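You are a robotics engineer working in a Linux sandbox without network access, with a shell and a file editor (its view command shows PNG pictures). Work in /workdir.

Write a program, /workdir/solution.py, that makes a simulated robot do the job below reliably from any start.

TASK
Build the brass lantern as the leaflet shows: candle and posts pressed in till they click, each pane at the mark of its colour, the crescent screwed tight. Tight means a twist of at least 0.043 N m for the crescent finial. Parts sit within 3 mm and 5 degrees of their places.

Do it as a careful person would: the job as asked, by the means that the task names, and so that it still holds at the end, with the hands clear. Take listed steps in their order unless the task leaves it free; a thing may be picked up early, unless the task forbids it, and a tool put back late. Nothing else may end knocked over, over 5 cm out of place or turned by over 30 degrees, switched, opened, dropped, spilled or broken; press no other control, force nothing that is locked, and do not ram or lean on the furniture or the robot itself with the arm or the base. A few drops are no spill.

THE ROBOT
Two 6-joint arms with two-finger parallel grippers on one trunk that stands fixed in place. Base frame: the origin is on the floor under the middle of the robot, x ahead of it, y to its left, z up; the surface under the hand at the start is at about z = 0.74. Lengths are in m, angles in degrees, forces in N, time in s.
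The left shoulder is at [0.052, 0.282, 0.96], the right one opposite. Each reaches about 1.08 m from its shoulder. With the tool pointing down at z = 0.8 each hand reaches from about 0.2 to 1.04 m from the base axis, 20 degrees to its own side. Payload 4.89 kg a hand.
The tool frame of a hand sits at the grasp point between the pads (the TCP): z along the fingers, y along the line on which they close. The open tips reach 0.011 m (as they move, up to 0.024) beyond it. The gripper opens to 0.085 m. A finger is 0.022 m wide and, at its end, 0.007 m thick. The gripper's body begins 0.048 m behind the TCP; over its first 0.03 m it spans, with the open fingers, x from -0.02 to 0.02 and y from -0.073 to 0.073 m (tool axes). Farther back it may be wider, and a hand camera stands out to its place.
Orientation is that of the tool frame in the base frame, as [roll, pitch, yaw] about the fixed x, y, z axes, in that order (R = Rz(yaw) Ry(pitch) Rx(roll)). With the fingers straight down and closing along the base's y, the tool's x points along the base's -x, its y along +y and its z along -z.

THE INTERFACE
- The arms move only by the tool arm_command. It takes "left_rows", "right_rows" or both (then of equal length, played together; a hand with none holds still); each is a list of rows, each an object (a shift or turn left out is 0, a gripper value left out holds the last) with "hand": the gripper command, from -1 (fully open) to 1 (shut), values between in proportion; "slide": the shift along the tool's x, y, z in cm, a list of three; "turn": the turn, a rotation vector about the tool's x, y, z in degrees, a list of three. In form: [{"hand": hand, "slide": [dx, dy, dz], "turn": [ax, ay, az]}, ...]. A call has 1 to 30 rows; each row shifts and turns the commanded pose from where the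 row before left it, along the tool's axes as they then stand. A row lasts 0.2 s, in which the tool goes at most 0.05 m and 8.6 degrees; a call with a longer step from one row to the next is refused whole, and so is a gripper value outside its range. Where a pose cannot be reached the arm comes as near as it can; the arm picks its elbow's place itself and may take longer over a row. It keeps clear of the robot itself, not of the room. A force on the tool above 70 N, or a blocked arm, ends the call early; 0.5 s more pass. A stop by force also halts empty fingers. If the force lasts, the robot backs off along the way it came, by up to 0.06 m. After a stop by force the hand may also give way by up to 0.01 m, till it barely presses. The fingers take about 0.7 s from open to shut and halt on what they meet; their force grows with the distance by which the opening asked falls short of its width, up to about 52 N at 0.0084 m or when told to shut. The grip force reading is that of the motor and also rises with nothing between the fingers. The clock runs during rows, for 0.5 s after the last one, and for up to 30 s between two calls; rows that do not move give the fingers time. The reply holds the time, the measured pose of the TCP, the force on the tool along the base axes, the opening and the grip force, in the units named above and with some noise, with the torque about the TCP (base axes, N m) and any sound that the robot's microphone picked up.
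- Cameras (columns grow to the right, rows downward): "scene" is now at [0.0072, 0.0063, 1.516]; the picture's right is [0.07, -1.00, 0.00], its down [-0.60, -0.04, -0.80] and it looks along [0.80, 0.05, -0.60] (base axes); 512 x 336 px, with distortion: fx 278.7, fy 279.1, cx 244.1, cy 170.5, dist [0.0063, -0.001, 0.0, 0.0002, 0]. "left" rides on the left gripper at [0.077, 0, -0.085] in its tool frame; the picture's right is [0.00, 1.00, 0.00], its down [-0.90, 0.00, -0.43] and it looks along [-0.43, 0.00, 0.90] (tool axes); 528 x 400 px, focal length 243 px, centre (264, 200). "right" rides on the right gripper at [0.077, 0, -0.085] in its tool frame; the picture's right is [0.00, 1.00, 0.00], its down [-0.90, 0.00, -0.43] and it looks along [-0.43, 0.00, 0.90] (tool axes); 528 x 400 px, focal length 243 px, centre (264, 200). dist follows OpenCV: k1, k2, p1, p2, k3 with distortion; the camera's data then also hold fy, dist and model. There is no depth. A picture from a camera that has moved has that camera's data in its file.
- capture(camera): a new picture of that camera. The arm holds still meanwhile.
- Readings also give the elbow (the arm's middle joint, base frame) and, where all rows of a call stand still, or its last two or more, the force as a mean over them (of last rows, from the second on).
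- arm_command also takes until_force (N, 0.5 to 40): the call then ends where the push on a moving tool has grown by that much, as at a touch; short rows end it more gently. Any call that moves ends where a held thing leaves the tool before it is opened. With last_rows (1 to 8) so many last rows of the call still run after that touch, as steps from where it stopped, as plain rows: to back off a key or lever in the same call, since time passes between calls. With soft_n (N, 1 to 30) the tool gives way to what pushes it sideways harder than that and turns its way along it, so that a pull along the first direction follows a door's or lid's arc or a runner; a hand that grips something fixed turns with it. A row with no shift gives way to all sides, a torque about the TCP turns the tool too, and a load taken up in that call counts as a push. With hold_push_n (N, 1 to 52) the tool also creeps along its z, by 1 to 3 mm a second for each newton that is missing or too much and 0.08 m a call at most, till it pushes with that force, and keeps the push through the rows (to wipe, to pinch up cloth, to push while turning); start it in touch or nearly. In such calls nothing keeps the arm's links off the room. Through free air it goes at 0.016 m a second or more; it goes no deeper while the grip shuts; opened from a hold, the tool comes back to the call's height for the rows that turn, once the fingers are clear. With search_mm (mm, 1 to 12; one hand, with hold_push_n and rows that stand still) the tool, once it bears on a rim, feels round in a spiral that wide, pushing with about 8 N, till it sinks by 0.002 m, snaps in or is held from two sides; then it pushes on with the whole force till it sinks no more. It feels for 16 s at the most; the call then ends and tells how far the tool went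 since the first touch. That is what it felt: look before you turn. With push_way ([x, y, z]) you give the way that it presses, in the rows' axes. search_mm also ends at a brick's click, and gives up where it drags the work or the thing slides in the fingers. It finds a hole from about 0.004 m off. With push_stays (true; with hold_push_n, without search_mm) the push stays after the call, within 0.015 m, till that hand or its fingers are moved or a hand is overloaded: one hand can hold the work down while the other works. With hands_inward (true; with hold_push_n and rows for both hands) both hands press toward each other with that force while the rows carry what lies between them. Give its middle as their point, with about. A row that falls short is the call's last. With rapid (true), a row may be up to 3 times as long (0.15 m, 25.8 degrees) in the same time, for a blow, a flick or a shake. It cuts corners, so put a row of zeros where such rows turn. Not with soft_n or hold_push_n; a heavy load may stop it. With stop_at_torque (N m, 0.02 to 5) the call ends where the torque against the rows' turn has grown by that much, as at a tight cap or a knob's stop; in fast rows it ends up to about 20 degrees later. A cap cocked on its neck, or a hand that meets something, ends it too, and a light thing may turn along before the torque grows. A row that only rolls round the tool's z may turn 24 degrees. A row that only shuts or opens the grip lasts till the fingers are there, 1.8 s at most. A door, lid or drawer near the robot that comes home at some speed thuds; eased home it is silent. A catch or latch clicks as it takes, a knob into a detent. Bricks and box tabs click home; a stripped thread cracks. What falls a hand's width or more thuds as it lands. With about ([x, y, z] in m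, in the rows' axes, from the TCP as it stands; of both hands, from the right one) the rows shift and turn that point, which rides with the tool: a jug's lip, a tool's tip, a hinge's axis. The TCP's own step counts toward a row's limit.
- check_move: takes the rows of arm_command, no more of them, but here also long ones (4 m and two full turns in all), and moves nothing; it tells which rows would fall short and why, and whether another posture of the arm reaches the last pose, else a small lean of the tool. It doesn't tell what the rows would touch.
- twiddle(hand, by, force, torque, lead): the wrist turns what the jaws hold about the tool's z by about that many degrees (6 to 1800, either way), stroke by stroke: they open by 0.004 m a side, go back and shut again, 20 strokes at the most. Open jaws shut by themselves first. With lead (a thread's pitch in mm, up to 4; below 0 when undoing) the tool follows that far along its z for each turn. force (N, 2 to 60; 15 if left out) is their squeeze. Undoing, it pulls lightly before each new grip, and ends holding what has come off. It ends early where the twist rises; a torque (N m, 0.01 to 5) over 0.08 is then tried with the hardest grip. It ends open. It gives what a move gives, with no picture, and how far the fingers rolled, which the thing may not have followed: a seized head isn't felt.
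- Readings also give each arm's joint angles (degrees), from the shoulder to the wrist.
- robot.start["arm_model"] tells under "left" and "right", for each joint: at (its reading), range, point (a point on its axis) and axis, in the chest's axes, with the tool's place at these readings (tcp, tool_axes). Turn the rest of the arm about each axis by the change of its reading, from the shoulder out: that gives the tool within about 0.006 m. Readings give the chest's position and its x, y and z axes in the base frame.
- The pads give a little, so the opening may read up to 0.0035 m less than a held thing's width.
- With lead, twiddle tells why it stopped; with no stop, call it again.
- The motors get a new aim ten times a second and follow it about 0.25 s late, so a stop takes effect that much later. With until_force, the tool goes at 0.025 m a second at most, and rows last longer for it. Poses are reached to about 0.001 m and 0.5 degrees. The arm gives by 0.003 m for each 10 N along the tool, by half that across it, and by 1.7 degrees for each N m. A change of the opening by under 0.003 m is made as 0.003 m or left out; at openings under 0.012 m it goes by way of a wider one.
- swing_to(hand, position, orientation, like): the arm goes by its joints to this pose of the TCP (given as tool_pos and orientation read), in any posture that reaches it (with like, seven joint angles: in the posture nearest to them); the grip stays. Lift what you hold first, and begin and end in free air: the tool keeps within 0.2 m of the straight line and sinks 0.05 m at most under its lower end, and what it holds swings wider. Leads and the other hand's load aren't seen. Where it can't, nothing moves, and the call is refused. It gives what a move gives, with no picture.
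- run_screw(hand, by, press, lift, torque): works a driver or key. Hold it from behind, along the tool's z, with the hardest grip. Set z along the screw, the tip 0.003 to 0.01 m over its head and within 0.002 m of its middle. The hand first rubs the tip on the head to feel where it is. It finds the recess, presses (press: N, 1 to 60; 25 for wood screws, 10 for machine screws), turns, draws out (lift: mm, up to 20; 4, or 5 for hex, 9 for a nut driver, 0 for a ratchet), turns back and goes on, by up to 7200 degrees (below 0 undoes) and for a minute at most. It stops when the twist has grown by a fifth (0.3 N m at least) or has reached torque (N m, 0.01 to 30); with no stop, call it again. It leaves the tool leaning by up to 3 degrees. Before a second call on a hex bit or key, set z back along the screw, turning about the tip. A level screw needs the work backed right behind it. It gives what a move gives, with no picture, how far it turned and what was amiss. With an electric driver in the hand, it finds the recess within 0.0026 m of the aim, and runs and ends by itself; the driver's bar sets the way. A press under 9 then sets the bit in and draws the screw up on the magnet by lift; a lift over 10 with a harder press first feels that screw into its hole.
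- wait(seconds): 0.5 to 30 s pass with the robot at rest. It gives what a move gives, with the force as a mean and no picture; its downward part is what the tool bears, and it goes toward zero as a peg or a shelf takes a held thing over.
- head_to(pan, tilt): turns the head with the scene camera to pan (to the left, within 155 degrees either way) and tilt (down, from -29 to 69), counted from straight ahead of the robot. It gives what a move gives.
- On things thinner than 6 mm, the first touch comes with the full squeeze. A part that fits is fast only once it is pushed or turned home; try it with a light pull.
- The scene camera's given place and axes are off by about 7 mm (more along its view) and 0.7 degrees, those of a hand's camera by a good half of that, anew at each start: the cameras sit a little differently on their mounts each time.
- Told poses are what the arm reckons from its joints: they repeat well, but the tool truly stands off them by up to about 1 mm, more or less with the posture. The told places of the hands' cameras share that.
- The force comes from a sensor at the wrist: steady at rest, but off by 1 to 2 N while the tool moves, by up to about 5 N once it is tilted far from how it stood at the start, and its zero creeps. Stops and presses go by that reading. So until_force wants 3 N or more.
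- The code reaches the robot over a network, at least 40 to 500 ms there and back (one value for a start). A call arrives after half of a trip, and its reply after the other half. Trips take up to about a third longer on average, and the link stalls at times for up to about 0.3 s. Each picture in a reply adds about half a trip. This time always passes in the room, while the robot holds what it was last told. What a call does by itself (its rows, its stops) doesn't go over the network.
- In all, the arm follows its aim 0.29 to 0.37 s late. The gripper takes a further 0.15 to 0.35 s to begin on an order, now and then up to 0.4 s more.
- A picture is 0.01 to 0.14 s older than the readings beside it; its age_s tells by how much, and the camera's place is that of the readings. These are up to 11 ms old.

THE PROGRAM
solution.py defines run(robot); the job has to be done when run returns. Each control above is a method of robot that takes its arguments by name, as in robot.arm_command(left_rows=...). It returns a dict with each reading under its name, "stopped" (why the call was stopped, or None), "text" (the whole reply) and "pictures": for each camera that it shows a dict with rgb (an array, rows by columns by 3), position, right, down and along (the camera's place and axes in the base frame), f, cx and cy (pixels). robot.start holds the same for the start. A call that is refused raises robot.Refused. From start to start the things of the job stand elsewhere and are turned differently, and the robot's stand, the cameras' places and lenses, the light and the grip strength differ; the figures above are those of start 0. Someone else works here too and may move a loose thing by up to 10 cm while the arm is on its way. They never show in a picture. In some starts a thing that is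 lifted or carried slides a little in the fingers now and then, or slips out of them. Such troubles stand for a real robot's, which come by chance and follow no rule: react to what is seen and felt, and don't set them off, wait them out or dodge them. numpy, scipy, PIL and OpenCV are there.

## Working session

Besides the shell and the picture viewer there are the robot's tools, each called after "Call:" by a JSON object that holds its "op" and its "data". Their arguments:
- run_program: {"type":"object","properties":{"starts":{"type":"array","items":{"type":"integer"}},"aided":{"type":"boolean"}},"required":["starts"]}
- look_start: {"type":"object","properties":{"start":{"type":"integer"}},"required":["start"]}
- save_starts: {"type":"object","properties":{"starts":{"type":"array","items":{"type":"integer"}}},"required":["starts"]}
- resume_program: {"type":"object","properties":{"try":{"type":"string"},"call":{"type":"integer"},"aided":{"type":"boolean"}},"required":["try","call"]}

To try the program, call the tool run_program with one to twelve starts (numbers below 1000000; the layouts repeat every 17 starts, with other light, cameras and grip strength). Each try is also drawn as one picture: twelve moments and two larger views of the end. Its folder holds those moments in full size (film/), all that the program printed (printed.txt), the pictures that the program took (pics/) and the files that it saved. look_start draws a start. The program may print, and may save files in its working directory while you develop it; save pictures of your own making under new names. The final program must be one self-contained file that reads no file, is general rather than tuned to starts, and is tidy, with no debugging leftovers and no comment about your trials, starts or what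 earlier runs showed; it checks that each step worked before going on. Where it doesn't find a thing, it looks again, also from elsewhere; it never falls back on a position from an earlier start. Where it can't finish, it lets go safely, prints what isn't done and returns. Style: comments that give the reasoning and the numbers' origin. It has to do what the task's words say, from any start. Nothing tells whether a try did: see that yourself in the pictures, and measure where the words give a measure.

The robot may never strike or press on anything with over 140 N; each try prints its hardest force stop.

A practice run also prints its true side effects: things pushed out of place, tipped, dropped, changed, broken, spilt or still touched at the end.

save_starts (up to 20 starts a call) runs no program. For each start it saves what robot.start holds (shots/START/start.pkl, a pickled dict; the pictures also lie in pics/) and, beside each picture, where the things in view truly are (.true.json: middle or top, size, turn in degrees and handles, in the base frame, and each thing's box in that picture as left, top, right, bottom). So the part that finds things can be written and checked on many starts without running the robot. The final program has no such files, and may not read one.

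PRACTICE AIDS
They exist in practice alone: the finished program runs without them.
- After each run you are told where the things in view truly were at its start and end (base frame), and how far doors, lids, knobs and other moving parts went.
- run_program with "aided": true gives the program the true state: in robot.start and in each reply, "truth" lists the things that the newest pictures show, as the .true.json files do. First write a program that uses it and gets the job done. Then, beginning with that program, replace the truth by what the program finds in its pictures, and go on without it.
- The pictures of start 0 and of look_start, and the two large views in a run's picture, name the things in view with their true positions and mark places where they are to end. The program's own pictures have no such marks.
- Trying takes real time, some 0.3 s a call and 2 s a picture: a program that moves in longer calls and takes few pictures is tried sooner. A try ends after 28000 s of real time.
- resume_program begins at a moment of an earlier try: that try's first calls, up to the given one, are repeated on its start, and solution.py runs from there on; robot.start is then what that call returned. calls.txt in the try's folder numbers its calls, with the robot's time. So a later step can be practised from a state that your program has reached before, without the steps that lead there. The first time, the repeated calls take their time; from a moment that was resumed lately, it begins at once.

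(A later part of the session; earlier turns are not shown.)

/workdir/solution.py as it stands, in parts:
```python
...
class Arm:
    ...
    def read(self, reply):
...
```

```bash
cd /workdir && cp solution.py dev/solution_v15.py && python -c "import ast;ast.parse(open('solution.py').read())" && (python -m pyflakes solution.py 2>/dev/null || true) && sed -n 1,420p solution.py
```

```text
"""Builds the brass lantern in the leaflet's order: base, candle, posts, panes, crown, dome, crescent.

The parts are known as simple solids. The hand cameras find them on the green table and measure
them again before every grip and every insertion. The base is first set where both hands reach it
from straight above; one hand then works while the other lends its camera from the side.

Lengths are in m (the solids in mm), angles in degrees, forces in N. A pose is a 4 x 4 matrix.
"""
import heapq
from contextlib import suppress
from functools import lru_cache
from itertools import product

import cv2
import numpy as np
from numpy.linalg import inv as inverse
from scipy.spatial import ConvexHull, cKDTree
from scipy.spatial.distance import cdist
from scipy.spatial.transform import Rotation

MM = 0.001
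TABLE = 0.74  # height of the table top, from the task
UP = np.array([0.0, 0.0, 1.0])


class Trouble(Exception):
    """A step did not work out; the text says which and how."""


class Lost(Trouble):
    """A thing is nowhere on the table, so there is no use in trying again."""


class BoxedIn(Trouble):
    """A part has fallen where its fellows in the rack keep the hands from it."""


# ---------------------------------------------------------------------------------------------
# Poses
# ---------------------------------------------------------------------------------------------

def pose(place=(0, 0, 0), axes=np.eye(3)):
    matrix = np.eye(4)
    matrix[:3, :3], matrix[:3, 3] = axes, place
    return matrix


def shift(x=0.0, y=0.0, z=0.0):
    return pose((x, y, z))


def turn(axis, degrees):
    i, j = {"x": (1, 2), "y": (2, 0), "z": (0, 1)}[axis]
    matrix = np.eye(4)
    matrix[i, i] = matrix[j, j] = np.cos(np.radians(degrees))
    matrix[j, i] = np.sin(np.radians(degrees))
    matrix[i, j] = -matrix[j, i]
    return matrix


def carry(frame, points):
    """Points given in a frame, seen from outside it."""
    return np.asarray(points) @ frame[:3, :3].T + frame[:3, 3]


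def nudged(frame, step):
    """The frame shifted by step[:3] and turned by step[3:] (radians), in its own axes."""
    return frame @ pose(step[:3], Rotation.from_rotvec(step[3:]).as_matrix())


def step_between(start, end):
    """The step that nudges start onto end."""
    relative = inverse(start) @ end
    return np.r_[relative[:3, 3], Rotation.from_matrix(relative[:3, :3]).as_rotvec()]


def apart(start, end):
    """Distance and angle between two poses."""
    step = step_between(start, end)
    return np.linalg.norm(step[:3]), np.degrees(np.linalg.norm(step[3:]))


def yaw_of(frame):
    return np.degrees(np.arctan2(frame[1, 0], frame[0, 0]))


def lean_of(frame):
    return np.degrees(np.arccos(np.clip(frame[2, 2], -1, 1)))


def on_table(x, y, yaw):
    return shift(x, y, TABLE) @ turn("z", yaw)


DOWN = turn("y", 180)  # the tool straight down, its camera on the robot's side


# ---------------------------------------------------------------------------------------------
# The parts as unions of convex pieces. Sizes in mm, measured in close pictures and by the jaws.
# A part's frame sits in the middle of its foot with z up; hexagons have a corner on x.
# ---------------------------------------------------------------------------------------------

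STUFFS = ("cloth", "brass", "wood", "white", "red", "green", "blue", "colour")
CLOTH, BRASS, WOOD, WHITE, RED, GREEN, BLUE, COLOUR = range(len(STUFFS))
CORNER = 1 / np.cos(np.radians(30))  # a hexagon's corner radius over its apothem


def block(stuff, xs, ys, zs, yaw=0):
    return [(stuff, carry(turn("z", yaw), [(x, y, z) for x in xs for y in ys for z in zs]))]


def lathe(stuff, profile, sides=16):
    """A convex (radius, height) profile turned about z."""
    angles = np.arange(sides) * 2 * np.pi / sides
    return [(stuff, np.array([(r * np.cos(a), r * np.sin(a), z) for r, z in profile for a in angles]))]


def hexagon(stuff, profile):
    return lathe(stuff, [(apothem * CORNER, z) for apothem, z in profile], 6)


def ring(stuff, radii, zs, sides):
    angles = np.arange(sides + 1) * 2 * np.pi / sides
    return [(stuff, np.array([(r * np.cos(a), r * np.sin(a), z) for r in radii for z in zs for a in angles[k:k + 2]]))
            for k in range(sides)]


class Shape:
    """Convex pieces, arranged for casting rays, finding outlines and keeping clear."""

    def __init__(self, pieces):
        self.stuffs = np.array([stuff for stuff, _ in pieces])
        planes, edges, self.edge_piece, skin, centres = [], [], [], [], []
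        for index, (_, corners) in enumerate(pieces):
            hull = ConvexHull(corners * MM)
            normals = hull.equations[:, :3]
            planes.append(hull.equations[np.unique(hull.equations.round(5), axis=0, return_index=True)[1]])
            for i, triangle in enumerate(hull.simplices):
                skin.append(self._dotted(hull.points[triangle]))
                centres.append(np.broadcast_to(hull.points.mean(0), skin[-1].shape))
                for k, j in enumerate(hull.neighbors[i]):
                    if i < j and normals[i] @ normals[j] < 0.9999:
                        edges.append([*hull.points[np.delete(triangle, k)], normals[i], normals[j]])
                        self.edge_piece.append(index)
        self.planes = np.vstack(planes)
        self.first_plane = np.cumsum([0] + [len(p) for p in planes[:-1]])
        self.edges, self.edge_piece = np.array(edges), np.array(self.edge_piece)
        self.pieces = [corners * MM for _, corners in pieces]
        self.corners = np.vstack(self.pieces)
        self.middle = (self.corners.min(0) + self.corners.max(0)) / 2
        self.radius = np.linalg.norm(self.corners - self.middle, axis=1).max()
        skin, centres = np.vstack(skin), np.vstack(centres)
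        fine, coarse = (np.unique((skin / (mm * MM)).round(), axis=0, return_index=True)[1] for mm in (3, 7))
        self.skin, self.coarse_skin = skin[fine], skin[coarse]
        self.core = 0.6 * skin[coarse] + 0.4 * centres[coarse]  # points well inside

    @staticmethod
    def _dotted(triangle):
        """Points about 3 mm apart on a triangle."""
        n = int(np.linalg.norm(triangle - np.roll(triangle, 1, 0), axis=1).max() / (3 * MM)) + 1
        i, j = np.triu_indices(n + 1)
        return np.c_[i, j - i, n - j] / n @ triangle

    def cast(self, origin, rays):
        """Where each ray first meets the shape (in ray lengths; inf if never), and which stuff."""
        depth, stuff = np.full(len(rays), np.inf), np.full(len(rays), -1)
        toward = self.middle - origin
        near = toward @ toward - (rays @ toward) ** 2 / (rays ** 2).sum(1) < self.radius ** 2
        if near.any():
            slope = rays[near] @ self.planes[:, :3].T + 1e-12
            cross = -(self.planes[:, :3] @ origin + self.planes[:, 3]) / slope
            enter = np.maximum.reduceat(np.where(slope < 0, cross, -np.inf), self.first_plane, 1)
            leave = np.minimum.reduceat(np.where(slope > 0, cross, np.inf), self.first_plane, 1)
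            enter[(enter > leave) | (enter < 0)] = np.inf
            depth[near], stuff[near] = enter.min(1), self.stuffs[enter.argmin(1)]
        return depth, stuff


SOCKET_RADIUS, SLOT_RADIUS = 58 * MM, 50.2 * MM


@lru_cache(None)
def base_shape(marks=(COLOUR,) * 6):
    pieces = hexagon(BRASS, [(68.9, 0), (68.9, 4.5), (65.7, 10)]) + hexagon(BRASS, [(43, 6), (43, 12)])
    pieces += ring(BRASS, (42.5 * CORNER, 65.7 * CORNER), (8, 27.9), 6) + ring(BRASS, (18.7, 22.5), (12, 22), 12)
    for side, stuff in enumerate(marks):
        pieces += block(stuff, (56.9, 63.8), (-17, 17), (27.8, 28), 30 + 60 * side)
        pieces += block(stuff, (65.6, 65.8), (-17, 17), (14, 24), 30 + 60 * side)
    return Shape(pieces)


@lru_cache(None)
def pane_shape(stuff=COLOUR):
    return Shape(block(BRASS, (-20.4, 20.4), (-2.2, 2.2), (0, 99.5))
                 + block(stuff, (-17.4, 17.4), (-2.25, 2.25), (3, 96.4)))


def crescent_pieces():
    """Between a circle of 16.5 mm round z = 37.5 and one of 12.5 mm round z = 42, which meet in the horns."""
    outer, inner = np.radians(np.linspace(-133, 133, 13)), np.radians(np.linspace(-112, 112, 13))
    rims = np.stack([np.c_[16.5 * np.sin(outer), 37.5 - 16.5 * np.cos(outer)],
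                     np.c_[12.5 * np.sin(inner), 42 - 12.5 * np.cos(inner)]], 1)
    return [(BRASS, np.array([(x, y, z) for x, z in rims[k:k + 2].reshape(4, 2) for y in (-2, 2)])) for k in range(12)]


CANDLE = Shape(lathe(WHITE, [(18, 0), (18, 45)], 20) + lathe(BRASS, [(2, 45), (4.5, 51), (0.5, 63)], 8))
POST = Shape(lathe(BRASS, [(4, 0), (4, 14)], 12) + lathe(BRASS, [(5.3, 14), (5.3, 98)], 12)
             + lathe(BRASS, [(6.7, 14), (6.7, 16), (5.3, 19)], 12) + lathe(BRASS, [(5.3, 51), (6.4, 56), (5.3, 61)], 12)
             + lathe(BRASS, [(5.3, 93), (6.8, 96), (6.8, 98.5)], 12)
             + lathe(BRASS, [(2.9, 98), (2.9, 106), (0.7, 113)], 12))
CROWN = Shape(ring(BRASS, (36 * CORNER, 62 * CORNER), (5, 14), 6) + ring(BRASS, (58 * CORNER, 62 * CORNER), (0, 5), 6))
DOME = Shape(hexagon(BRASS, [(35, 0), (35, 7.5)]) + hexagon(BRASS, [(43, 7.5), (43, 11.5)])
             + lathe(BRASS, [(35, 11.5), (39, 19), (40, 27), (37, 36), (28, 46), (11, 57)], 24)
             + lathe(BRASS, [(10.4, 55), (10.4, 74)]) + lathe(BRASS, [(2.5, 74), (2.5, 83)], 8))
FINIAL = Shape(lathe(BRASS, [(11.75, 0), (11.75, 12.5), (8.5, 16), (3, 18)]) + lathe(BRASS, [(2.8, 17), (2.8, 22)], 8)
               + crescent_pieces())
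POST_RACK = Shape(block(WOOD, (-80, 80), (-50, 50), (0, 23.5)))
PANE_RACK = Shape(block(WOOD, (-100, 100), (-55, 55), (0, 26)))
# Where the parts stand in their racks.
POST_HOLES = [shift(x * MM, y * MM, 10 * MM) for y in (-28, 28) for x in (-55, 0, 55)]
PANE_GROOVES = [shift(x * MM, y * MM, 8 * MM) for y in (-32, 32) for x in (-65, 0, 65)]


def resting(shape, tipped):
    """The pose of a shape that lies tipped like this, its middle over the origin."""
    x, y, _ = carry(tipped, shape.middle)
    return shift(-x, -y, -carry(tipped, shape.corners)[:, 2].min()) @ tipped


class Kind:
    """How a sort of thing rests, is gripped and goes in. Lengths in mm.

    period     the turn about z after which it is the same again; ROUND if any turn will do
    rests      the ways in which it can lie on the table
    top_grip   (point between the pads, level of the fingertips, width there, room for each finger, steepest tilt)
    side_grip  for one that lies: (distances along its axis, the best first; width there)
    depth      how far it sinks into its place
    slack      how far short of that a touch still means that it is in: less than the lowest rim it could stand on
    aside      how far outside that place it is held up to the cameras, so that the cloth shows behind it
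    press      for one that clicks: (level of its upper shoulder, opening at which the fingertips bear on that)"""

    def __init__(self, name, shape, period, rests=(np.eye(4),), top_grip=None, side_grip=None,
                 depth=0, slack=0, aside=0, press=None):
        self.name, self.shape, self.period = name, shape, period
        self.rests = [resting(shape, tipped) for tipped in rests]
        self.top_grip, self.side_grip, self.press = top_grip, side_grip, press
        self.depth, self.slack, self.aside = depth * MM, slack * MM, aside * MM


ROUND = 30  # steps in which a free turn is tried
KINDS = {kind.name: kind for kind in [
    Kind("base", base_shape(), 60, top_grip=((0, 0, 26), 13.3, 44.8, 4.8, 33)),  # by the candle's cup
    Kind("post rack", POST_RACK, 180),
    Kind("pane rack", PANE_RACK, 180),
    Kind("crown", CROWN, 60, top_grip=((0, 49, 10), 2, 26, 8, 36), depth=15, slack=3),
    Kind("dome", DOME, 60, top_grip=((0, 0, 68), 58.5, 20.8, 9, 36), depth=8, slack=4, aside=125),
    Kind("candle", CANDLE, ROUND, rests=(turn("y", 90), np.eye(4)), top_grip=((0, 0, 35), 25, 36, 7, 12),
         side_grip=([11], 36), depth=13, slack=5.5, aside=100, press=(45, 15)),
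    Kind("finial", FINIAL, ROUND, rests=(turn("x", -102),), top_grip=((0, 0, 28), 21, 4, 10, 0),
         side_grip=([4], 23.5), depth=11, aside=80),
    Kind("post", POST, ROUND, rests=(turn("y", 90),), top_grip=((0, 0, 96), 70, 13.4, 8, 36),
         side_grip=([35, 56, 78, 18, 95], 12.7), depth=14, slack=7.5, aside=60, press=(98.5, 7)),
    Kind("pane", pane_shape(), 180, rests=(turn("x", 90), turn("y", 90)), top_grip=((0, 0, 90), 72, 4.4, 7, 24),
         side_grip=([35, 48, 15, 62, 78, 92], 40.8), depth=16, slack=9, aside=50)]}


class Thing:
    """A part or rack and where it is believed to be."""

    def __init__(self, kind, frame=np.eye(4), on=None, berths=()):
        self.kind, self.name, self.frame = KINDS[kind], kind, frame
        self.shape, self.period, self.colour = self.kind.shape, self.kind.period, None
        self.on = on  # the rack or base that it stands in
        self.berths = [(on, berth) for berth in berths]  # where in a rack or the base it can stand
        self.doubted = False  # whether it has to be looked for
        self.home = self.clicked = False  # whether it was felt to go into its place, and heard to click

    @property
    def middle(self):
        return carry(self.frame, self.shape.middle)

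    @property
    def lowest(self):
        return carry(self.frame, self.shape.corners)[:, 2].min()

    def laid(self, up=UP):
        """The pose in which it would lie or stand on the table, with that side on top which now faces a direction."""
        spins = range(0, 360, 5 if self.period == ROUND else self.period)
        tops = [(self.frame @ turn("z", spin))[:3, :3] @ rest[2, :3] for rest, spin in product(self.kind.rests, spins)]
        top = max(tops + [self.frame[:3, 2]], key=lambda top: top @ up)
        heading = np.degrees(np.arctan2(top[1], top[0]))
        tip = turn("z", heading) @ turn("y", -np.degrees(np.arccos(np.clip(top[2], -1, 1)))) @ turn("z", -heading)
        return shift(*self.middle[:2], TABLE) @ resting(self.shape, tip @ self.frame)


# ---------------------------------------------------------------------------------------------
# The arms as geometry. Link lengths and joint ranges are those of robot.start["arm_model"].
# ---------------------------------------------------------------------------------------------

UPPER_ARM, FOREARM, WRIST_OFFSET, WRIST_LINK, TOOL_LENGTH = 0.425, 0.392, 0.134, 0.1, 0.2418
# Narrower than the joints' ranges: short of the stretched elbow and of the wrist's singular line.
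JOINT_LOW = np.array([-60, -60, 12, -55, 20, -170])
JOINT_HIGH = np.array([70, 105, 150, 200, 160, 170])
FULL_OPENING = 0.085


def shoulder(side):
    """side is 1 for the right arm and -1 for the left."""
    return np.array([0.06, -0.42 * side, 0.96])


def joints_for(side, tool):
    """The joint angles for a tool pose with the elbow up; the elbow comes out stretched if it is too far."""
    along = tool[:3, 2]
    wrist = tool[:3, 3] - TOOL_LENGTH * along - shoulder(side)
    heading = np.arctan2(wrist[1], wrist[0]) - side * np.arcsin(min(1, WRIST_OFFSET / np.hypot(*wrist[:2])))
    ahead = np.array([np.cos(heading), np.sin(heading), 0])
    across = np.array([-ahead[1], ahead[0], 0])
    link = np.array([-along[2] * across[1], along[2] * across[0], along @ ahead])
    link /= np.linalg.norm(link) + 1e-12
    out, up = (wrist - WRIST_LINK * link) @ ahead, wrist[2] - WRIST_LINK * link[2]
    bend = (out ** 2 + up ** 2 - UPPER_ARM ** 2 - FOREARM ** 2) / (2 * UPPER_ARM * FOREARM)
    elbow = np.arccos(np.clip(bend, -1, 1))
    lift = np.arctan2(out, up) - np.arctan2(FOREARM * np.sin(elbow), UPPER_ARM + FOREARM * np.cos(elbow))
    return np.degrees([side * heading, lift, elbow, lift + elbow + np.arctan2(link[2], link @ ahead),
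                       np.arccos(np.clip(side * along @ across, -1, 1)),
                       side * np.arctan2(link @ tool[:3, 1], -link @ tool[:3, 0])])


def within_reach(joints):
    return bool(np.all(joints > JOINT_LOW) and np.all(joints < JOINT_HIGH))


def skeleton(side, joints):
    """The tool's pose and the arm's links, each as (one end, other end, radius)."""
    heading, lift, elbow, pitch, swing, roll = np.radians(joints) * [side, 1, 1, 1, 1, side]
    ahead = np.array([np.cos(heading), np.sin(heading), 0])
    across = np.array([-ahead[1], ahead[0], 0])
    inward = side * across
    bend = shoulder(side) + UPPER_ARM * (np.sin(lift) * ahead + np.cos(lift) * UP)
    end = bend + FOREARM * (np.sin(lift + elbow) * ahead + np.cos(lift + elbow) * UP)
    slope = pitch - lift - elbow
    link = np.cos(slope) * ahead + np.sin(slope) * UP
    knuckle = end + WRIST_OFFSET * inward
    wrist = knuckle + WRIST_LINK * link
    along = np.cos(swing) * inward + np.sin(swing) * (np.sin(slope) * ahead - np.cos(slope) * UP)
    x = -np.cos(roll) * link - np.sin(roll) * np.cross(along, link)
    tool = pose(wrist + TOOL_LENGTH * along, np.c_[x, np.cross(along, x), along])
    # The radii and the housings that stand out past the joints are judged from pictures of the arm. The forearm
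    # is given a margin, since in a hand-over its end passes close to the lantern.
    return tool, [(shoulder(side) + 0.138 * inward, bend + 0.138 * inward, 0.06),
                  (bend + 0.16 * inward, bend, 0.062), (bend, end + 0.04 * (end - bend), 0.06),
                  (end - 0.025 * inward, knuckle, 0.045), (knuckle - 0.025 * link, wrist, 0.045),
                  (wrist - 0.025 * along, wrist + 0.11 * along, 0.043)]


def tip_reach(opening):
    """How far the fingertips stand beyond the TCP: they swing forward as the jaws shut (felt on the table)."""
    return np.interp(opening, [0.01, 0.036, 0.06, 0.085], [0.0244, 0.0229, 0.0187, 0.0106])


def packed(xs, ys, zs, radius):
    """Balls (x, y, z, radius) that fill a box."""
    rows = [np.linspace(min(ends) + radius, max(ends) - radius, int(np.ceil(np.ptp(ends) / radius / 1.2 - 0.66)))
            for ends in (xs, ys, zs)]
    return [(x, y, z, radius) for x in rows[0] for y in rows[1] for z in rows[2]]


@lru_cache(None)
def gripper_balls(opening_mm):
    """The gripper in its tool frame: the task's sizes, completed from pictures of one hand by the other."""
    tip, pad = tip_reach(opening_mm * MM) / MM, opening_mm / 2
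    finger = packed((-11, 11), (pad, pad + 7), (tip - 38, tip), 3.5)
    finger += [(x, y, tip, 0) for x in (-11, 11) for y in (pad, pad + 7)]
    finger += packed((-11, 11), (pad + 4, pad + 13), (tip - 38, tip - 6.5), 4.5)
    finger += packed((-19, 19), (pad, pad + 30), (-60, tip - 37), 8)
    finger += packed((-20, 20), (25, 66 + 0.085 * opening_mm), (-100, tip - 55), 12)
    balls = finger + [(x, -y, z, r) for x, y, z, r in finger] + packed((-20, 20), (-38, 38), (-95, -48), 13)
    balls += [(0, 0, -118, 40)] + packed((35, 102), (-22, 22), (-122, -86), 12)  # the flange and the camera
    balls += packed((-60, -30), (-20, 20), (-127, -81), 12)
    return np.array(balls) * MM


def hand_balls(tool, opening):
    balls = gripper_balls(round(opening / MM))
    return np.c_[carry(tool, balls[:, :3]), balls[:, 3]]


def arm_balls(side, joints, opening):
    """The tool's pose and the whole arm as balls."""
    tool, links = skeleton(side, joints)
    balls = [hand_balls(tool, opening)]
    for start, end, radius in links:
        share = np.linspace(0, 1, int(np.linalg.norm(end - start) / 0.035) + 2)[:, None]
        balls.append(np.c_[start + share * (end - start), np.full(len(share), radius)])
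    return tool, np.vstack(balls)


def gap_between(one, other, enough):
    """The least gap between two sets of balls, if it is under enough."""
    def near(balls, others):
        low, high = (others[:, :3] - others[:, 3:]).min(0), (others[:, :3] + others[:, 3:]).max(0)
        centres, radii = balls[:, :3], balls[:, 3:]
        return balls[np.all((centres + radii > low - enough) & (centres - radii < high + enough), 1)]

    one, other = near(one, other), near(other, one)
    return (cdist(one[:, :3], other[:, :3]) - one[:, 3:] - other[:, 3]).min(initial=enough)


# ---------------------------------------------------------------------------------------------
# Seeing: colours, outlines, and fitting the solids to them
# ---------------------------------------------------------------------------------------------

FOCAL, CENTRE = 243.0, np.array([264.0, 200.0])  # the hand cameras, from the task
MOUNT = shift(0.077, 0, -0.085) @ turn("y", -25.5) @ turn("z", 90)  # camera axes: right, down, along


def ramp(value, none, full):
    return np.clip((value - none) / (full - none), 0, 1)
```

Call:
{"op": "run_program", "data": {"starts": [233,234,235,236,237,238,239,240,241,242,243,244]}}

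```text
start 233: the program ran to its end; ended at 1535 s after 681 calls; force stops 0; side effects: none; picture: runs/051_start233/film.png
truly, at the start (base frame, m): lantern base middle [0.885, -0.02, 0.754], turned -90.0 degrees; red pane middle [0.846, -0.174, 0.798], turned -109.0 degrees; green pane middle [0.865, -0.318, 0.798], turned -109.0 degrees; blue pane middle [0.825, -0.236, 0.798], turned -109.0 degrees; red pane middle [0.886, -0.256, 0.798], turned -109.0 degrees; green pane middle [0.804, -0.297, 0.798], turned -109.0 degrees; blue pane middle [0.907, -0.195, 0.798], turned -109.0 degrees; lantern crown middle [1.013, 0.113, 0.747], turned -93.0 degrees; lantern dome middle [1.027, -0.194, 0.781], turned 3.0 degrees; battery candle middle [0.756, 0.118, 0.758], turned -16.0 degrees; lantern post middle [0.907, 0.364, 0.806], turned -100.0 degrees; lantern post middle [0.898, 0.31, 0.806], turned -100.0 degrees; lantern post middle [0.888, 0.256, 0.806], turned -100.0 degrees; lantern post middle [0.962, 0.354, 0.806], turned -100.0 degrees; lantern post middle [0.953, 0.3, 0.806], turned -100.0 degrees; lantern post middle [0.943, 0.246, 0.806], turned -100.0 degrees
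truly, at the end (base frame, m): lantern base middle [0.64, -0.127, 0.754], turned -95.0 degrees; red pane middle [0.619, -0.079, 0.802], turned 25.0 degrees; blue pane middle [0.611, -0.168, 0.802], turned 145.0 degrees; red pane middle [0.662, -0.172, 0.802], turned -155.0 degrees; green pane middle [0.592, -0.124, 0.802], turned -95.0 degrees; lantern crown middle [0.64, -0.127, 0.855], turned -96.0 degrees; lantern dome middle [0.64, -0.127, 0.896], turned -38.0 degrees; lantern post middle [0.592, -0.094, 0.811], turned -125.0 degrees; lantern post middle [0.635, -0.185, 0.811], turned -121.0 degrees; lantern post middle [0.587, -0.151, 0.811], turned -95.0 degrees; lantern post middle [0.645, -0.069, 0.811], turned -156.0 degrees; lantern post middle [0.687, -0.16, 0.811], turned -124.0 degrees; crescent finial middle [0.64, -0.127, 0.952], turned -68.0 degrees; grooved block middle [0.855, -0.246, 0.753], turned -109.0 degrees
Done: base.
Done: candle.
Done: posts.
Done: panes.
Trying again: the grip missed the crown.
Done: crown.
Done: dome.
Done: finial.

start 234: the program ran to its end; ended at 1528 s after 776 calls; force stops 0; side effects: none; picture: runs/051_start234/film.png
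truly, at the start (base frame, m): lantern base middle [0.857, 0.011, 0.754], turned -86.0 degrees; red pane middle [0.794, -0.228, 0.798], turned -77.0 degrees; green pane middle [0.885, -0.34, 0.798], turned -77.0 degrees; blue pane middle [0.808, -0.291, 0.798], turned -77.0 degrees; red pane middle [0.871, -0.277, 0.798], turned -77.0 degrees; green pane middle [0.823, -0.355, 0.798], turned -77.0 degrees; blue pane middle [0.857, -0.214, 0.798], turned -77.0 degrees; lantern crown middle [0.989, 0.194, 0.747], turned -81.0 degrees; lantern dome middle [0.994, -0.138, 0.781], turned 94.0 degrees; battery candle middle [0.692, 0.068, 0.758], turned 28.0 degrees; lantern post middle [0.79, 0.374, 0.806], turned -98.0 degrees; lantern post middle [0.782, 0.32, 0.806], turned -98.0 degrees; lantern post middle [0.774, 0.265, 0.806], turned -98.0 degrees; lantern post middle [0.846, 0.366, 0.806], turned -98.0 degrees; lantern post middle [0.838, 0.312, 0.806], turned -98.0 degrees; lantern post middle [0.83, 0.257, 0.806], turned -98.0 degrees
truly, at the end (base frame, m): lantern base middle [0.723, 0.017, 0.754], turned -91.0 degrees; red pane middle [0.699, 0.061, 0.802], turned -151.0 degrees; red pane middle [0.748, -0.029, 0.802], turned -151.0 degrees; green pane middle [0.672, 0.017, 0.802], turned 89.0 degrees; blue pane middle [0.698, -0.026, 0.802], turned -31.0 degrees; lantern crown middle [0.724, 0.017, 0.855], turned -32.0 degrees; lantern dome middle [0.724, 0.017, 0.896], turned 86.0 degrees; lantern post middle [0.773, -0.013, 0.811], turned -91.0 degrees; lantern post middle [0.673, -0.011, 0.811], turned -91.0 degrees; lantern post middle [0.722, -0.041, 0.811], turned -80.0 degrees; lantern post middle [0.725, 0.075, 0.811], turned -120.0 degrees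; lantern post middle [0.674, 0.047, 0.811], turned -119.0 degrees; crescent finial middle [0.724, 0.017, 0.952], turned -64.0 degrees; drilled block middle [0.81, 0.316, 0.752], turned -98.0 degrees; grooved block middle [0.84, -0.284, 0.753], turned -77.0 degrees
Done: base.
Done: candle.
Done: posts.
Trying again: the pane slipped out of the right hand.
Trying again: the pane slipped out of the right hand.
Done: panes.
Done: crown.
Done: dome.
Done: finial.

start 235: the program ran to its end; ended at 1456 s after 688 calls; force stops 0; side effects: none; picture: runs/051_start235/film.png
truly, at the start (base frame, m): lantern base middle [0.863, -0.06, 0.754], turned -94.0 degrees; red pane middle [0.719, -0.314, 0.798], turned -73.0 degrees; green pane middle [0.819, -0.419, 0.798], turned -73.0 degrees; blue pane middle [0.739, -0.376, 0.798], turned -73.0 degrees; red pane middle [0.8, -0.357, 0.798], turned -73.0 degrees; green pane middle [0.758, -0.438, 0.798], turned -73.0 degrees; blue pane middle [0.78, -0.295, 0.798], turned -73.0 degrees; lantern crown middle [0.998, 0.132, 0.747], turned -98.0 degrees; lantern dome middle [1.01, -0.309, 0.781], turned 148.0 degrees; battery candle middle [0.736, 0.021, 0.758], turned -174.0 degrees; lantern post middle [0.828, 0.277, 0.806], turned -118.0 degrees; lantern post middle [0.802, 0.229, 0.806], turned -118.0 degrees; lantern post middle [0.776, 0.18, 0.806], turned -118.0 degrees; lantern post middle [0.878, 0.251, 0.806], turned -118.0 degrees; lantern post middle [0.852, 0.202, 0.806], turned -118.0 degrees; lantern post middle [0.826, 0.154, 0.806], turned -118.0 degrees
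truly, at the end (base frame, m): lantern base middle [0.702, -0.109, 0.754], turned -95.0 degrees; red pane middle [0.681, -0.063, 0.802], turned -154.0 degrees; green pane middle [0.652, -0.106, 0.802], turned -95.0 degrees; blue pane middle [0.674, -0.15, 0.802], turned -35.0 degrees; lantern crown middle [0.702, -0.109, 0.855], turned -95.0 degrees; lantern dome middle [0.702, -0.109, 0.896], turned 142.0 degrees; lantern post middle [0.654, -0.076, 0.811], turned 175.0 degrees; lantern post middle [0.65, -0.134, 0.811], turned 176.0 degrees; lantern post middle [0.697, -0.166, 0.811], turned 176.0 degrees; lantern post middle [0.707, -0.051, 0.811], turned -155.0 degrees; crescent finial middle [0.702, -0.109, 0.952], turned -67.0 degrees; grooved block middle [0.769, -0.367, 0.753], turned -73.0 degrees; drilled block middle [0.827, 0.216, 0.752], turned -118.0 degrees
Done: base.
Done: candle.
Done: posts.
Done: panes.
Done: crown.
Done: dome.
Done: finial.

start 236: the program ran to its end; ended at 1554 s after 662 calls; force stops 0; side effects: none; picture: runs/051_start236/film.png
truly, at the start (base frame, m): lantern base middle [0.752, -0.037, 0.754], turned 85.0 degrees; red pane middle [0.706, -0.225, 0.798], turned -58.0 degrees; green pane middle [0.828, -0.302, 0.798], turned -58.0 degrees; blue pane middle [0.74, -0.281, 0.798], turned -58.0 degrees; red pane middle [0.794, -0.247, 0.798], turned -58.0 degrees; green pane middle [0.774, -0.336, 0.798], turned -58.0 degrees; blue pane middle [0.76, -0.192, 0.798], turned -58.0 degrees; lantern crown middle [0.956, 0.071, 0.747], turned 174.0 degrees; lantern dome middle [0.938, -0.264, 0.781], turned -99.0 degrees; battery candle middle [0.716, 0.123, 0.758], turned 101.0 degrees;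 lantern post middle [0.763, 0.35, 0.806], turned -120.0 degrees; lantern post middle [0.736, 0.302, 0.806], turned -120.0 degrees; lantern post middle [0.709, 0.254, 0.806], turned -120.0 degrees; lantern post middle [0.812, 0.322, 0.806], turned -120.0 degrees; lantern post middle [0.785, 0.274, 0.806], turned -120.0 degrees; lantern post middle [0.757, 0.226, 0.806], turned -120.0 degrees
truly, at the end (base frame, m): lantern base middle [0.702, -0.023, 0.754], turned 82.0 degrees; red pane middle [0.683, 0.023, 0.802], turned -158.0 degrees; red pane middle [0.72, -0.07, 0.802], turned 22.0 degrees; green pane middle [0.652, -0.015, 0.802], turned -98.0 degrees; blue pane middle [0.672, -0.063, 0.802], turned -39.0 degrees; lantern crown middle [0.702, -0.023, 0.855], turned 141.0 degrees; lantern dome middle [0.702, -0.023, 0.896], turned -101.0 degrees; lantern post middle [0.657, 0.013, 0.811], turned -157.0 degrees; lantern post middle [0.648, -0.044, 0.811], turned 170.0 degrees; lantern post middle [0.693, -0.08, 0.811], turned 172.0 degrees; lantern post middle [0.711, 0.034, 0.811], turned -159.0 degrees; lantern post middle [0.747, -0.059, 0.811], turned -158.0 degrees; crescent finial middle [0.702, -0.023, 0.952], turned -71.0 degrees; drilled block middle [0.76, 0.288, 0.752], turned -120.0 degrees; grooved block middle [0.767, -0.264, 0.753], turned -58.0 degrees
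Done: base.
Done: candle.
Done: posts.
Done: panes.
Done: crown.
Done: dome.
Done: finial.

start 237: the program ran to its end; ended at 1716 s after 681 calls; force stops 0; side effects: none; picture: runs/051_start237/film.png
truly, at the start (base frame, m): lantern base middle [0.767, 0.018, 0.754], turned 7.0 degrees; red pane middle [0.884, -0.129, 0.798], turned -89.0 degrees; green pane middle [0.95, -0.258, 0.798], turned -89.0 degrees; blue pane middle [0.885, -0.194, 0.798], turned -89.0 degrees; red pane middle [0.949, -0.193, 0.798], turned -89.0 degrees; green pane middle [0.886, -0.259, 0.798], turned -89.0 degrees; blue pane middle [0.948, -0.128, 0.798], turned -89.0 degrees; lantern crown middle [1.007, 0.234, 0.747], turned -89.0 degrees; lantern dome middle [0.973, -0.01, 0.781], turned 157.0 degrees; battery candle middle [0.846, 0.148, 0.758], turned 111.0 degrees; lantern post middle [0.749, 0.437, 0.806], turned -83.0 degrees; lantern post middle [0.756, 0.382, 0.806], turned -83.0 degrees; lantern post middle [0.763, 0.328, 0.806], turned -83.0 degrees; lantern post middle [0.805, 0.444, 0.806], turned -83.0 degrees; lantern post middle [0.812, 0.389, 0.806], turned -83.0 degrees; lantern post middle [0.819, 0.335, 0.806], turned -83.0 degrees
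truly, at the end (base frame, m): lantern base middle [0.701, -0.002, 0.754], turned 2.0 degrees; red pane middle [0.659, -0.028, 0.802], turned -58.0 degrees; green pane middle [0.704, -0.052, 0.802], turned 2.0 degrees; blue pane middle [0.657, 0.021, 0.802], turned -118.0 degrees; green pane middle [0.7, 0.048, 0.802], turned -178.0 degrees; lantern crown middle [0.701, -0.002, 0.855], turned -59.0 degrees; lantern dome middle [0.701, -0.002, 0.896], turned 119.0 degrees; battery candle middle [0.701, -0.002, 0.784], turned 92.0 degrees; lantern post middle [0.674, -0.053, 0.811], turned -118.0 degrees; lantern post middle [0.732, -0.051, 0.811], turned -116.0 degrees; lantern post middle [0.644, -0.004, 0.811], turned -120.0 degrees; lantern post middle [0.671, 0.047, 0.811], turned -120.0 degrees; lantern post middle [0.729, 0.049, 0.811], turned -119.0 degrees; crescent finial middle [0.701, -0.002, 0.952], turned -31.0 degrees; drilled block middle [0.784, 0.386, 0.752], turned -83.0 degrees
Trying again: the grip missed the base.
Done: base.
Done: candle.
Done: posts.
Done: panes.
Done: crown.
Done: dome.
Done: finial.

start 238: the program ran to its end; ended at 1454 s after 670 calls; force stops 0; side effects: none; picture: runs/051_start238/film.png
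truly, at the start (base frame, m): lantern base middle [0.859, -0.035, 0.754], turned -99.0 degrees; red pane middle [0.835, -0.198, 0.798], turned -95.0 degrees; green pane middle [0.888, -0.333, 0.798], turned -95.0 degrees; blue pane middle [0.83, -0.263, 0.798], turned -95.0 degrees; red pane middle [0.893, -0.268, 0.798], turned -95.0 degrees; green pane middle [0.824, -0.328, 0.798], turned -95.0 degrees; blue pane middle [0.899, -0.204, 0.798], turned -95.0 degrees; lantern crown middle [0.995, 0.154, 0.747], turned 96.0 degrees; lantern dome middle [1.006, -0.22, 0.781], turned 52.0 degrees; battery candle middle [0.801, 0.097, 0.758], turned -140.0 degrees; lantern post middle [0.798, 0.333, 0.806], turned -93.0 degrees; lantern post middle [0.795, 0.278, 0.806], turned -93.0 degrees; lantern post middle [0.793, 0.223, 0.806], turned -93.0 degrees; lantern post middle [0.854, 0.331, 0.806], turned -93.0 degrees; lantern post middle [0.851, 0.276, 0.806], turned -93.0 degrees; lantern post middle [0.849, 0.221, 0.806], turned -93.0 degrees
truly, at the end (base frame, m): lantern base middle [0.681, -0.024, 0.754], turned -106.0 degrees; red pane middle [0.694, -0.072, 0.802], turned 14.0 degrees; green pane middle [0.632, -0.011, 0.802], turned -106.0 degrees; blue pane middle [0.646, -0.059, 0.802], turned -46.0 degrees; lantern crown middle [0.682, -0.024, 0.855], turned 134.0 degrees; lantern dome middle [0.682, -0.024, 0.896], turned 72.0 degrees; battery candle middle [0.681, -0.024, 0.784], turned 106.0 degrees; lantern post middle [0.722, -0.065, 0.811], turned -137.0 degrees; lantern post middle [0.625, -0.038, 0.811], turned -167.0 degrees; lantern post middle [0.666, -0.08, 0.811], turned -166.0 degrees; lantern post middle [0.697, 0.032, 0.811], turned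 -106.0 degrees; lantern post middle [0.641, 0.018, 0.811], turned -106.0 degrees; crescent finial middle [0.682, -0.024, 0.952], turned -79.0 degrees; drilled block middle [0.823, 0.277, 0.752], turned -93.0 degrees; grooved block middle [0.861, -0.266, 0.753], turned -95.0 degrees
Done: base.
Done: candle.
Done: posts.
Done: panes.
Trying again: the crown isn't where it was.
Done: crown.
Done: dome.
Done: finial.

start 239: the program ran to its end; ended at 1574 s after 688 calls; force stops 0; side effects: none; picture: runs/051_start239/film.png
truly, at the start (base frame, m): lantern base middle [0.861, 0.01, 0.754], turned -97.0 degrees; red pane middle [0.763, -0.146, 0.798], turned -90.0 degrees; green pane middle [0.827, -0.276, 0.798], turned -90.0 degrees; blue pane middle [0.763, -0.211, 0.798], turned -90.0 degrees; red pane middle [0.827, -0.211, 0.798], turned -90.0 degrees; green pane middle [0.763, -0.276, 0.798], turned -90.0 degrees; blue pane middle [0.827, -0.146, 0.798], turned -90.0 degrees; lantern crown middle [0.993, 0.222, 0.747], turned 84.0 degrees; lantern dome middle [1.027, -0.056, 0.781], turned 164.0 degrees; battery candle middle [0.778, 0.146, 0.758], turned -27.0 degrees; lantern post middle [0.816, 0.349, 0.806], turned -97.0 degrees; lantern post middle [0.809, 0.294, 0.806], turned -97.0 degrees; lantern post middle [0.802, 0.24, 0.806], turned -97.0 degrees; lantern post middle [0.871, 0.342, 0.806], turned -97.0 degrees; lantern post middle [0.865, 0.287, 0.806], turned -97.0 degrees; lantern post middle [0.858, 0.233, 0.806], turned -97.0 degrees
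truly, at the end (base frame, m): lantern base middle [0.702, 0.019, 0.754], turned -97.0 degrees; red pane middle [0.682, 0.065, 0.802], turned -157.0 degrees; blue pane middle [0.732, 0.059, 0.802], turned -37.0 degrees; red pane middle [0.721, -0.027, 0.802], turned 23.0 degrees; green pane middle [0.65, 0.026, 0.802], turned -97.0 degrees; blue pane middle [0.672, -0.021, 0.802], turned -37.0 degrees; lantern crown middle [0.702, 0.019, 0.855], turned 82.0 degrees; lantern dome middle [0.702, 0.019, 0.896], turned -160.0 degrees; lantern post middle [0.748, -0.016, 0.811], turned -128.0 degrees; lantern post middle [0.648, -0.003, 0.811], turned -128.0 degrees; lantern post middle [0.694, -0.038, 0.811], turned -127.0 degrees; lantern post middle [0.709, 0.077, 0.811], turned -127.0 degrees; lantern post middle [0.755, 0.042, 0.811], turned -126.0 degrees; lantern post middle [0.655, 0.054, 0.811], turned -96.0 degrees; crescent finial middle [0.702, 0.019, 0.952], turned -10.0 degrees; grooved block middle [0.795, -0.211, 0.753], turned -90.0 degrees
Done: base.
Done: candle.
Done: posts.
Done: panes.
Done: crown.
Done: dome.
Done: finial.

start 240: the program ran to its end; ended at 1593 s after 731 calls; force stops 0; side effects: none; picture: runs/051_start240/film.png
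truly, at the start (base frame, m): lantern base middle [0.843, -0.029, 0.754], turned -114.0 degrees; red pane middle [0.888, -0.204, 0.798], turned -82.0 degrees; green pane middle [0.969, -0.324, 0.798], turned -82.0 degrees; blue pane middle [0.897, -0.269, 0.798], turned -82.0 degrees; red pane middle [0.96, -0.26, 0.798], turned -82.0 degrees; green pane middle [0.906, -0.333, 0.798], turned -82.0 degrees; blue pane middle [0.952, -0.196, 0.798], turned -82.0 degrees; lantern crown middle [1.016, 0.137, 0.747], turned -87.0 degrees; lantern dome middle [1.003, -0.039, 0.781], turned -98.0 degrees; battery candle middle [0.855, 0.162, 0.758], turned -85.0 degrees; lantern post middle [0.845, 0.368, 0.806], turned -80.0 degrees; lantern post middle [0.854, 0.314, 0.806], turned -80.0 degrees; lantern post middle [0.864, 0.259, 0.806], turned -80.0 degrees; lantern post middle [0.9, 0.378, 0.806], turned -80.0 degrees; lantern post middle [0.91, 0.324, 0.806], turned -80.0 degrees; lantern post middle [0.919, 0.269, 0.806], turned -80.0 degrees
truly, at the end (base frame, m): lantern base middle [0.722, 0.06, 0.754], turned -114.0 degrees; red pane middle [0.728, 0.01, 0.802], turned -174.0 degrees; green pane middle [0.677, 0.08, 0.802], turned 66.0 degrees; blue pane middle [0.682, 0.03, 0.802], turned -54.0 degrees; lantern crown middle [0.722, 0.06, 0.855], turned -55.0 degrees; lantern dome middle [0.722, 0.06, 0.896], turned -117.0 degrees; battery candle middle [0.722, 0.06, 0.784], turned 125.0 degrees; lantern post middle [0.699, 0.007, 0.811], turned -114.0 degrees; lantern post middle [0.665, 0.054, 0.811], turned -115.0 degrees; lantern post middle [0.756, 0.013, 0.811], turned -85.0 degrees; lantern post middle [0.688, 0.107, 0.811], turned -115.0 degrees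; lantern post middle [0.746, 0.113, 0.811], turned -85.0 degrees; crescent finial middle [0.722, 0.06, 0.952], turned -57.0 degrees; drilled block middle [0.882, 0.319, 0.752], turned -80.0 degrees
Done: base.
Done: candle.
Done: posts.
Trying again: the pane had to be moved to where it can be gripped well.
Trying again: the pane had to be moved to where it can be gripped well.
Trying again: the pane had to be moved to where it can be gripped well.
Done: panes.
Done: crown.
Done: dome.
Done: finial.

start 241: the program ran to its end; ended at 1296 s after 571 calls; force stops 0; side effects: none; picture: runs/051_start241/film.png
truly, at the start (base frame, m): lantern base middle [0.91, -0.183, 0.754], turned 81.0 degrees; red pane middle [0.89, -0.376, 0.798], turned -111.0 degrees; green pane middle [0.904, -0.52, 0.798], turned -111.0 degrees; blue pane middle [0.867, -0.436, 0.798], turned -111.0 degrees; red pane middle [0.927, -0.459, 0.798], turned -111.0 degrees; green pane middle [0.844, -0.497, 0.798], turned -111.0 degrees; blue pane middle [0.95, -0.398, 0.798], turned -111.0 degrees; lantern crown middle [0.989, 0.031, 0.747], turned -94.0 degrees; lantern dome middle [1.056, -0.123, 0.781], turned 84.0 degrees; battery candle middle [0.697, -0.098, 0.758], turned -121.0 degrees; lantern post middle [0.785, 0.188, 0.806], turned -93.0 degrees; lantern post middle [0.783, 0.133, 0.806], turned -93.0 degrees; lantern post middle [0.78, 0.078, 0.806], turned -93.0 degrees; lantern post middle [0.841, 0.186, 0.806], turned -93.0 degrees; lantern post middle [0.839, 0.131, 0.806], turned -93.0 degrees; lantern post middle [0.836, 0.076, 0.806], turned -93.0 degrees
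truly, at the end (base frame, m): lantern base middle [0.618, 0.06, 0.754], turned 80.0 degrees; green pane middle [0.667, 0.051, 0.802], turned -100.0 degrees; blue pane middle [0.651, 0.098, 0.802], turned -40.0 degrees; red pane middle [0.635, 0.012, 0.802], turned 20.0 degrees; green pane middle [0.57, 0.068, 0.802], turned -100.0 degrees; blue pane middle [0.586, 0.021, 0.802], turned -39.0 degrees; lantern crown middle [0.619, 0.06, 0.855], turned -100.0 degrees; lantern dome middle [1.069, -0.104, 0.782], turned 12.0 degrees; lantern post middle [0.573, 0.097, 0.811], turned -68.0 degrees; lantern post middle [0.608, 0.003, 0.811], turned -70.0 degrees; lantern post middle [0.563, 0.04, 0.811], turned -68.0 degrees; lantern post middle [0.672, 0.08, 0.811], turned -99.0 degrees; lantern post middle [0.662, 0.023, 0.811], turned -115.0 degrees; crescent finial middle [0.706, -0.185, 0.748], turned -32.0 degrees; drilled block middle [0.811, 0.132, 0.752], turned -93.0 degrees
Done: base.
Done: candle.
Done: posts.
Done: panes.
Trying again: the crown isn't where it was.
Trying again: the crown slipped out of the left hand.
Done: crown.
Trying again: the dome slipped out of the right hand.
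Trying again: no hand can grip the dome.
Trying again: no hand can grip the dome.
Trying again: no hand can grip the dome.
Trying again: no hand can grip the dome.
Trying again: no hand can grip the dome.
Trying again: no hand can grip the dome.
Trying again: no hand can grip the dome.
Trying again: no hand can grip the dome.
Trying again: no hand can grip the dome.
Trying again: no hand can grip the dome.
Trying again: no hand can grip the dome.
Trying again: no hand can grip the dome.
Giving up: no hand can grip the dome. Not done: dome, finial.

start 242: the program ran to its end; ended at 1361 s after 623 calls; force stops 0; side effects: ln post0 on the floor; picture: runs/051_start242/film.png
truly, at the start (base frame, m): lantern base middle [0.761, -0.079, 0.754], turned -72.0 degrees; red pane middle [0.769, -0.248, 0.798], turned -79.0 degrees; green pane middle [0.857, -0.362, 0.798], turned -79.0 degrees; blue pane middle [0.782, -0.311, 0.798], turned -79.0 degrees; red pane middle [0.845, -0.299, 0.798], turned -79.0 degrees; green pane middle [0.795, -0.375, 0.798], turned -79.0 degrees; blue pane middle [0.832, -0.235, 0.798], turned -79.0 degrees; lantern crown middle [0.952, 0.185, 0.747], turned -101.0 degrees; lantern dome middle [0.98, -0.07, 0.781], turned -46.0 degrees; battery candle middle [0.789, 0.114, 0.758], turned -165.0 degrees; lantern post middle [0.73, 0.296, 0.806], turned -67.0 degrees; lantern post middle [0.751, 0.245, 0.806], turned -67.0 degrees; lantern post middle [0.772, 0.194, 0.806], turned -67.0 degrees; lantern post middle [0.782, 0.317, 0.806], turned -67.0 degrees; lantern post middle [0.803, 0.267, 0.806], turned -67.0 degrees; lantern post middle [0.824, 0.216, 0.806], turned -67.0 degrees
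truly, at the end (base frame, m): lantern base middle [0.702, -0.024, 0.754], turned -72.0 degrees; red pane middle [0.769, -0.248, 0.798], turned -79.0 degrees; green pane middle [0.857, -0.362, 0.798], turned -79.0 degrees; blue pane middle [0.782, -0.311, 0.798], turned -79.0 degrees; red pane middle [0.845, -0.299, 0.798], turned -79.0 degrees; green pane middle [0.795, -0.375, 0.798], turned -79.0 degrees; blue pane middle [0.832, -0.235, 0.798], turned -79.0 degrees; lantern crown middle [0.952, 0.185, 0.747], turned -101.0 degrees; lantern dome middle [0.98, -0.07, 0.781], turned -46.0 degrees; battery candle middle [0.702, -0.024, 0.784], turned 109.0 degrees; lantern post middle [0.428, 0.045, 0.006], turned 135.0 degrees; lantern post middle [0.719, -0.079, 0.811], turned -87.0 degrees; lantern post middle [0.645, -0.012, 0.811], turned -72.0 degrees; lantern post middle [0.758, -0.036, 0.811], turned -73.0 degrees; lantern post middle [0.684, 0.031, 0.811], turned -72.0 degrees; lantern post middle [0.741, 0.019, 0.811], turned -70.0 degrees
Done: base.
Done: candle.
Trying again: the post slipped out of the left hand.
Trying again: the grip missed the post.
Trying again: the post isn't where it was.
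Trying again: the post isn't where it was.
Trying again: the grip missed the post.
Trying again: the post isn't where it was.
Trying again: no hand can grip the post.
Trying again: no hand can grip the post.
Trying again: no hand can grip the post.
Trying again: no hand can grip the post.
Trying again: no hand can grip the post.
Trying again: no hand can grip the post.
Trying again: no hand can grip the post.
Trying again: no hand can grip the post.
Trying again: no hand can grip the post.
Trying again: no hand can grip the post.
Trying again: no hand can grip the post.
Trying again: no hand can grip the post.
Giving up: no hand can grip the post. Not done: posts, panes, crown, dome, finial.

start 243: the program ran to its end; ended at 1425 s after 676 calls; force stops 0; side effects: none; picture: runs/051_start243/film.png
truly, at the start (base frame, m): lantern base middle [0.885, -0.07, 0.754], turned -90.0 degrees; red pane middle [0.777, -0.312, 0.798], turned -93.0 degrees; green pane middle [0.834, -0.445, 0.798], turned -93.0 degrees; blue pane middle [0.774, -0.376, 0.798], turned -93.0 degrees; red pane middle [0.838, -0.38, 0.798], turned -93.0 degrees; green pane middle [0.771, -0.441, 0.798], turned -93.0 degrees; blue pane middle [0.841, -0.315, 0.798], turned -93.0 degrees; lantern crown middle [1.017, 0.232, 0.747], turned -12.0 degrees; lantern dome middle [0.946, -0.403, 0.781], turned 149.0 degrees; battery candle middle [0.873, 0.065, 0.758], turned 50.0 degrees; lantern post middle [0.82, 0.323, 0.806], turned -107.0 degrees; lantern post middle [0.804, 0.27, 0.806], turned -107.0 degrees; lantern post middle [0.788, 0.217, 0.806], turned -107.0 degrees; lantern post middle [0.874, 0.306, 0.806], turned -107.0 degrees; lantern post middle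 [0.858, 0.253, 0.806], turned -107.0 degrees; lantern post middle [0.841, 0.201, 0.806], turned -107.0 degrees
truly, at the end (base frame, m): lantern base middle [0.703, -0.004, 0.754], turned -96.0 degrees; red pane middle [0.682, 0.044, 0.802], turned -156.0 degrees; red pane middle [0.723, -0.05, 0.802], turned 24.0 degrees; green pane middle [0.651, 0.003, 0.802], turned -96.0 degrees; blue pane middle [0.675, -0.045, 0.802], turned -36.0 degrees; lantern crown middle [0.704, -0.004, 0.855], turned 23.0 degrees; lantern dome middle [0.704, -0.004, 0.896], turned -159.0 degrees; lantern post middle [0.75, -0.038, 0.811], turned -127.0 degrees; lantern post middle [0.65, -0.027, 0.811], turned -127.0 degrees; lantern post middle [0.697, -0.061, 0.811], turned -127.0 degrees; lantern post middle [0.71, 0.054, 0.811], turned -126.0 degrees; lantern post middle [0.657, 0.031, 0.811], turned -129.0 degrees; crescent finial middle [0.704, -0.004, 0.952], turned -70.0 degrees; grooved block middle [0.806, -0.378, 0.753], turned -93.0 degrees; drilled block middle [0.831, 0.262, 0.752], turned -107.0 degrees
Done: base.
Done: candle.
Done: posts.
Trying again: the pane didn't go in.
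Done: panes.
Done: crown.
Done: dome.
Done: finial.

start 244: the program ran to its end; ended at 1455 s after 672 calls; force stops 0; side effects: none; picture: runs/051_start244/film.png
truly, at the start (base frame, m): lantern base middle [0.847, -0.048, 0.754], turned -178.0 degrees; red pane middle [0.778, -0.257, 0.798], turned -114.0 degrees; green pane middle [0.783, -0.402, 0.798], turned -114.0 degrees; blue pane middle [0.751, -0.317, 0.798], turned -114.0 degrees; red pane middle [0.81, -0.343, 0.798], turned -114.0 degrees; green pane middle [0.725, -0.376, 0.798], turned -114.0 degrees; blue pane middle [0.837, -0.284, 0.798], turned -114.0 degrees; lantern crown middle [0.981, 0.14, 0.747], turned -79.0 degrees; lantern dome middle [0.985, -0.341, 0.781], turned -98.0 degrees; battery candle middle [0.753, 0.128, 0.758], turned -2.0 degrees; lantern post middle [0.724, 0.329, 0.806], turned -73.0 degrees; lantern post middle [0.74, 0.276, 0.806], turned -73.0 degrees; lantern post middle [0.756, 0.223, 0.806], turned -73.0 degrees; lantern post middle [0.777, 0.345, 0.806], turned -73.0 degrees; lantern post middle [0.793, 0.292, 0.806], turned -73.0 degrees; lantern post middle [0.81, 0.24, 0.806], turned -73.0 degrees
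truly, at the end (base frame, m): lantern base middle [0.786, -0.002, 0.754], turned 179.0 degrees; green pane middle [0.785, -0.055, 0.802], turned -1.0 degrees; blue pane middle [0.741, 0.024, 0.802], turned -121.0 degrees; red pane middle [0.742, -0.026, 0.802], turned -61.0 degrees; lantern crown middle [0.786, -0.002, 0.855], turned -62.0 degrees; lantern dome middle [0.786, -0.002, 0.896], turned -64.0 degrees; battery candle middle [0.786, -0.002, 0.784], turned 118.0 degrees; lantern post middle [0.756, -0.052, 0.811], turned -91.0 degrees; lantern post middle [0.728, -0.001, 0.811], turned -89.0 degrees; lantern post middle [0.816, 0.047, 0.811], turned -90.0 degrees; lantern post middle [0.758, 0.048, 0.811], turned -89.0 degrees; crescent finial middle [0.786, -0.002, 0.952], turned -64.0 degrees; drilled block middle [0.767, 0.284, 0.752], turned -73.0 degrees; grooved block middle [0.781, -0.33, 0.753], turned -114.0 degrees
Done: base.
Done: candle.
Done: posts.
Done: panes.
Done: crown.
Done: dome.
Done: finial.
```

```bash
cd /workdir && ls runs/051_start241 runs/051_start242 && ls runs/051_start242/pics | wc -l && cat runs/051_start242/printed.txt | head -5; head -c 600 runs/051_start242/calls.txt; wc -l runs/051_start24[12]/calls.txt
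```

```text
runs/051_start241:
calls.txt
film
film.png
pics
printed.txt
solution.py

runs/051_start242:
calls.txt
film
film.png
pics
printed.txt
solution.py
408
Done: base.
Done: candle.
Trying again: the post slipped out of the left hand.
Trying again: the grip missed the post.
Trying again: the post isn't where it was.
1 1.7 s arm_command
2 3.3 s arm_command
3 3.4 s capture
4 6.5 s arm_command
5 6.6 s capture
6 9.1 s arm_command
7 9.1 s capture
8 11.0 s arm_command
9 11.1 s capture
10 13.4 s arm_command
11 13.5 s capture
12 15.8 s arm_command
13 15.8 s capture
14 20.0 s arm_command
15 21.8 s arm_command
16 21.9 s capture
17 25.0 s arm_command
18 25.0 s capture
19 27.5 s arm_command
20 27.5 s capture
21 29.4 s arm_command
22 29.5 s capture
23 31.8 s arm_command
24 31.8 s capture
25 34.1 s arm_command
26 34.4 s capture
27 55.9 s arm_command
28 58.2 s arm_command
29 58.2 s capture
30 59.4 s arm_command
31 61.7   571 runs/051_start241/calls.txt
  623 runs/051_start242/calls.txt
 1194 total
```

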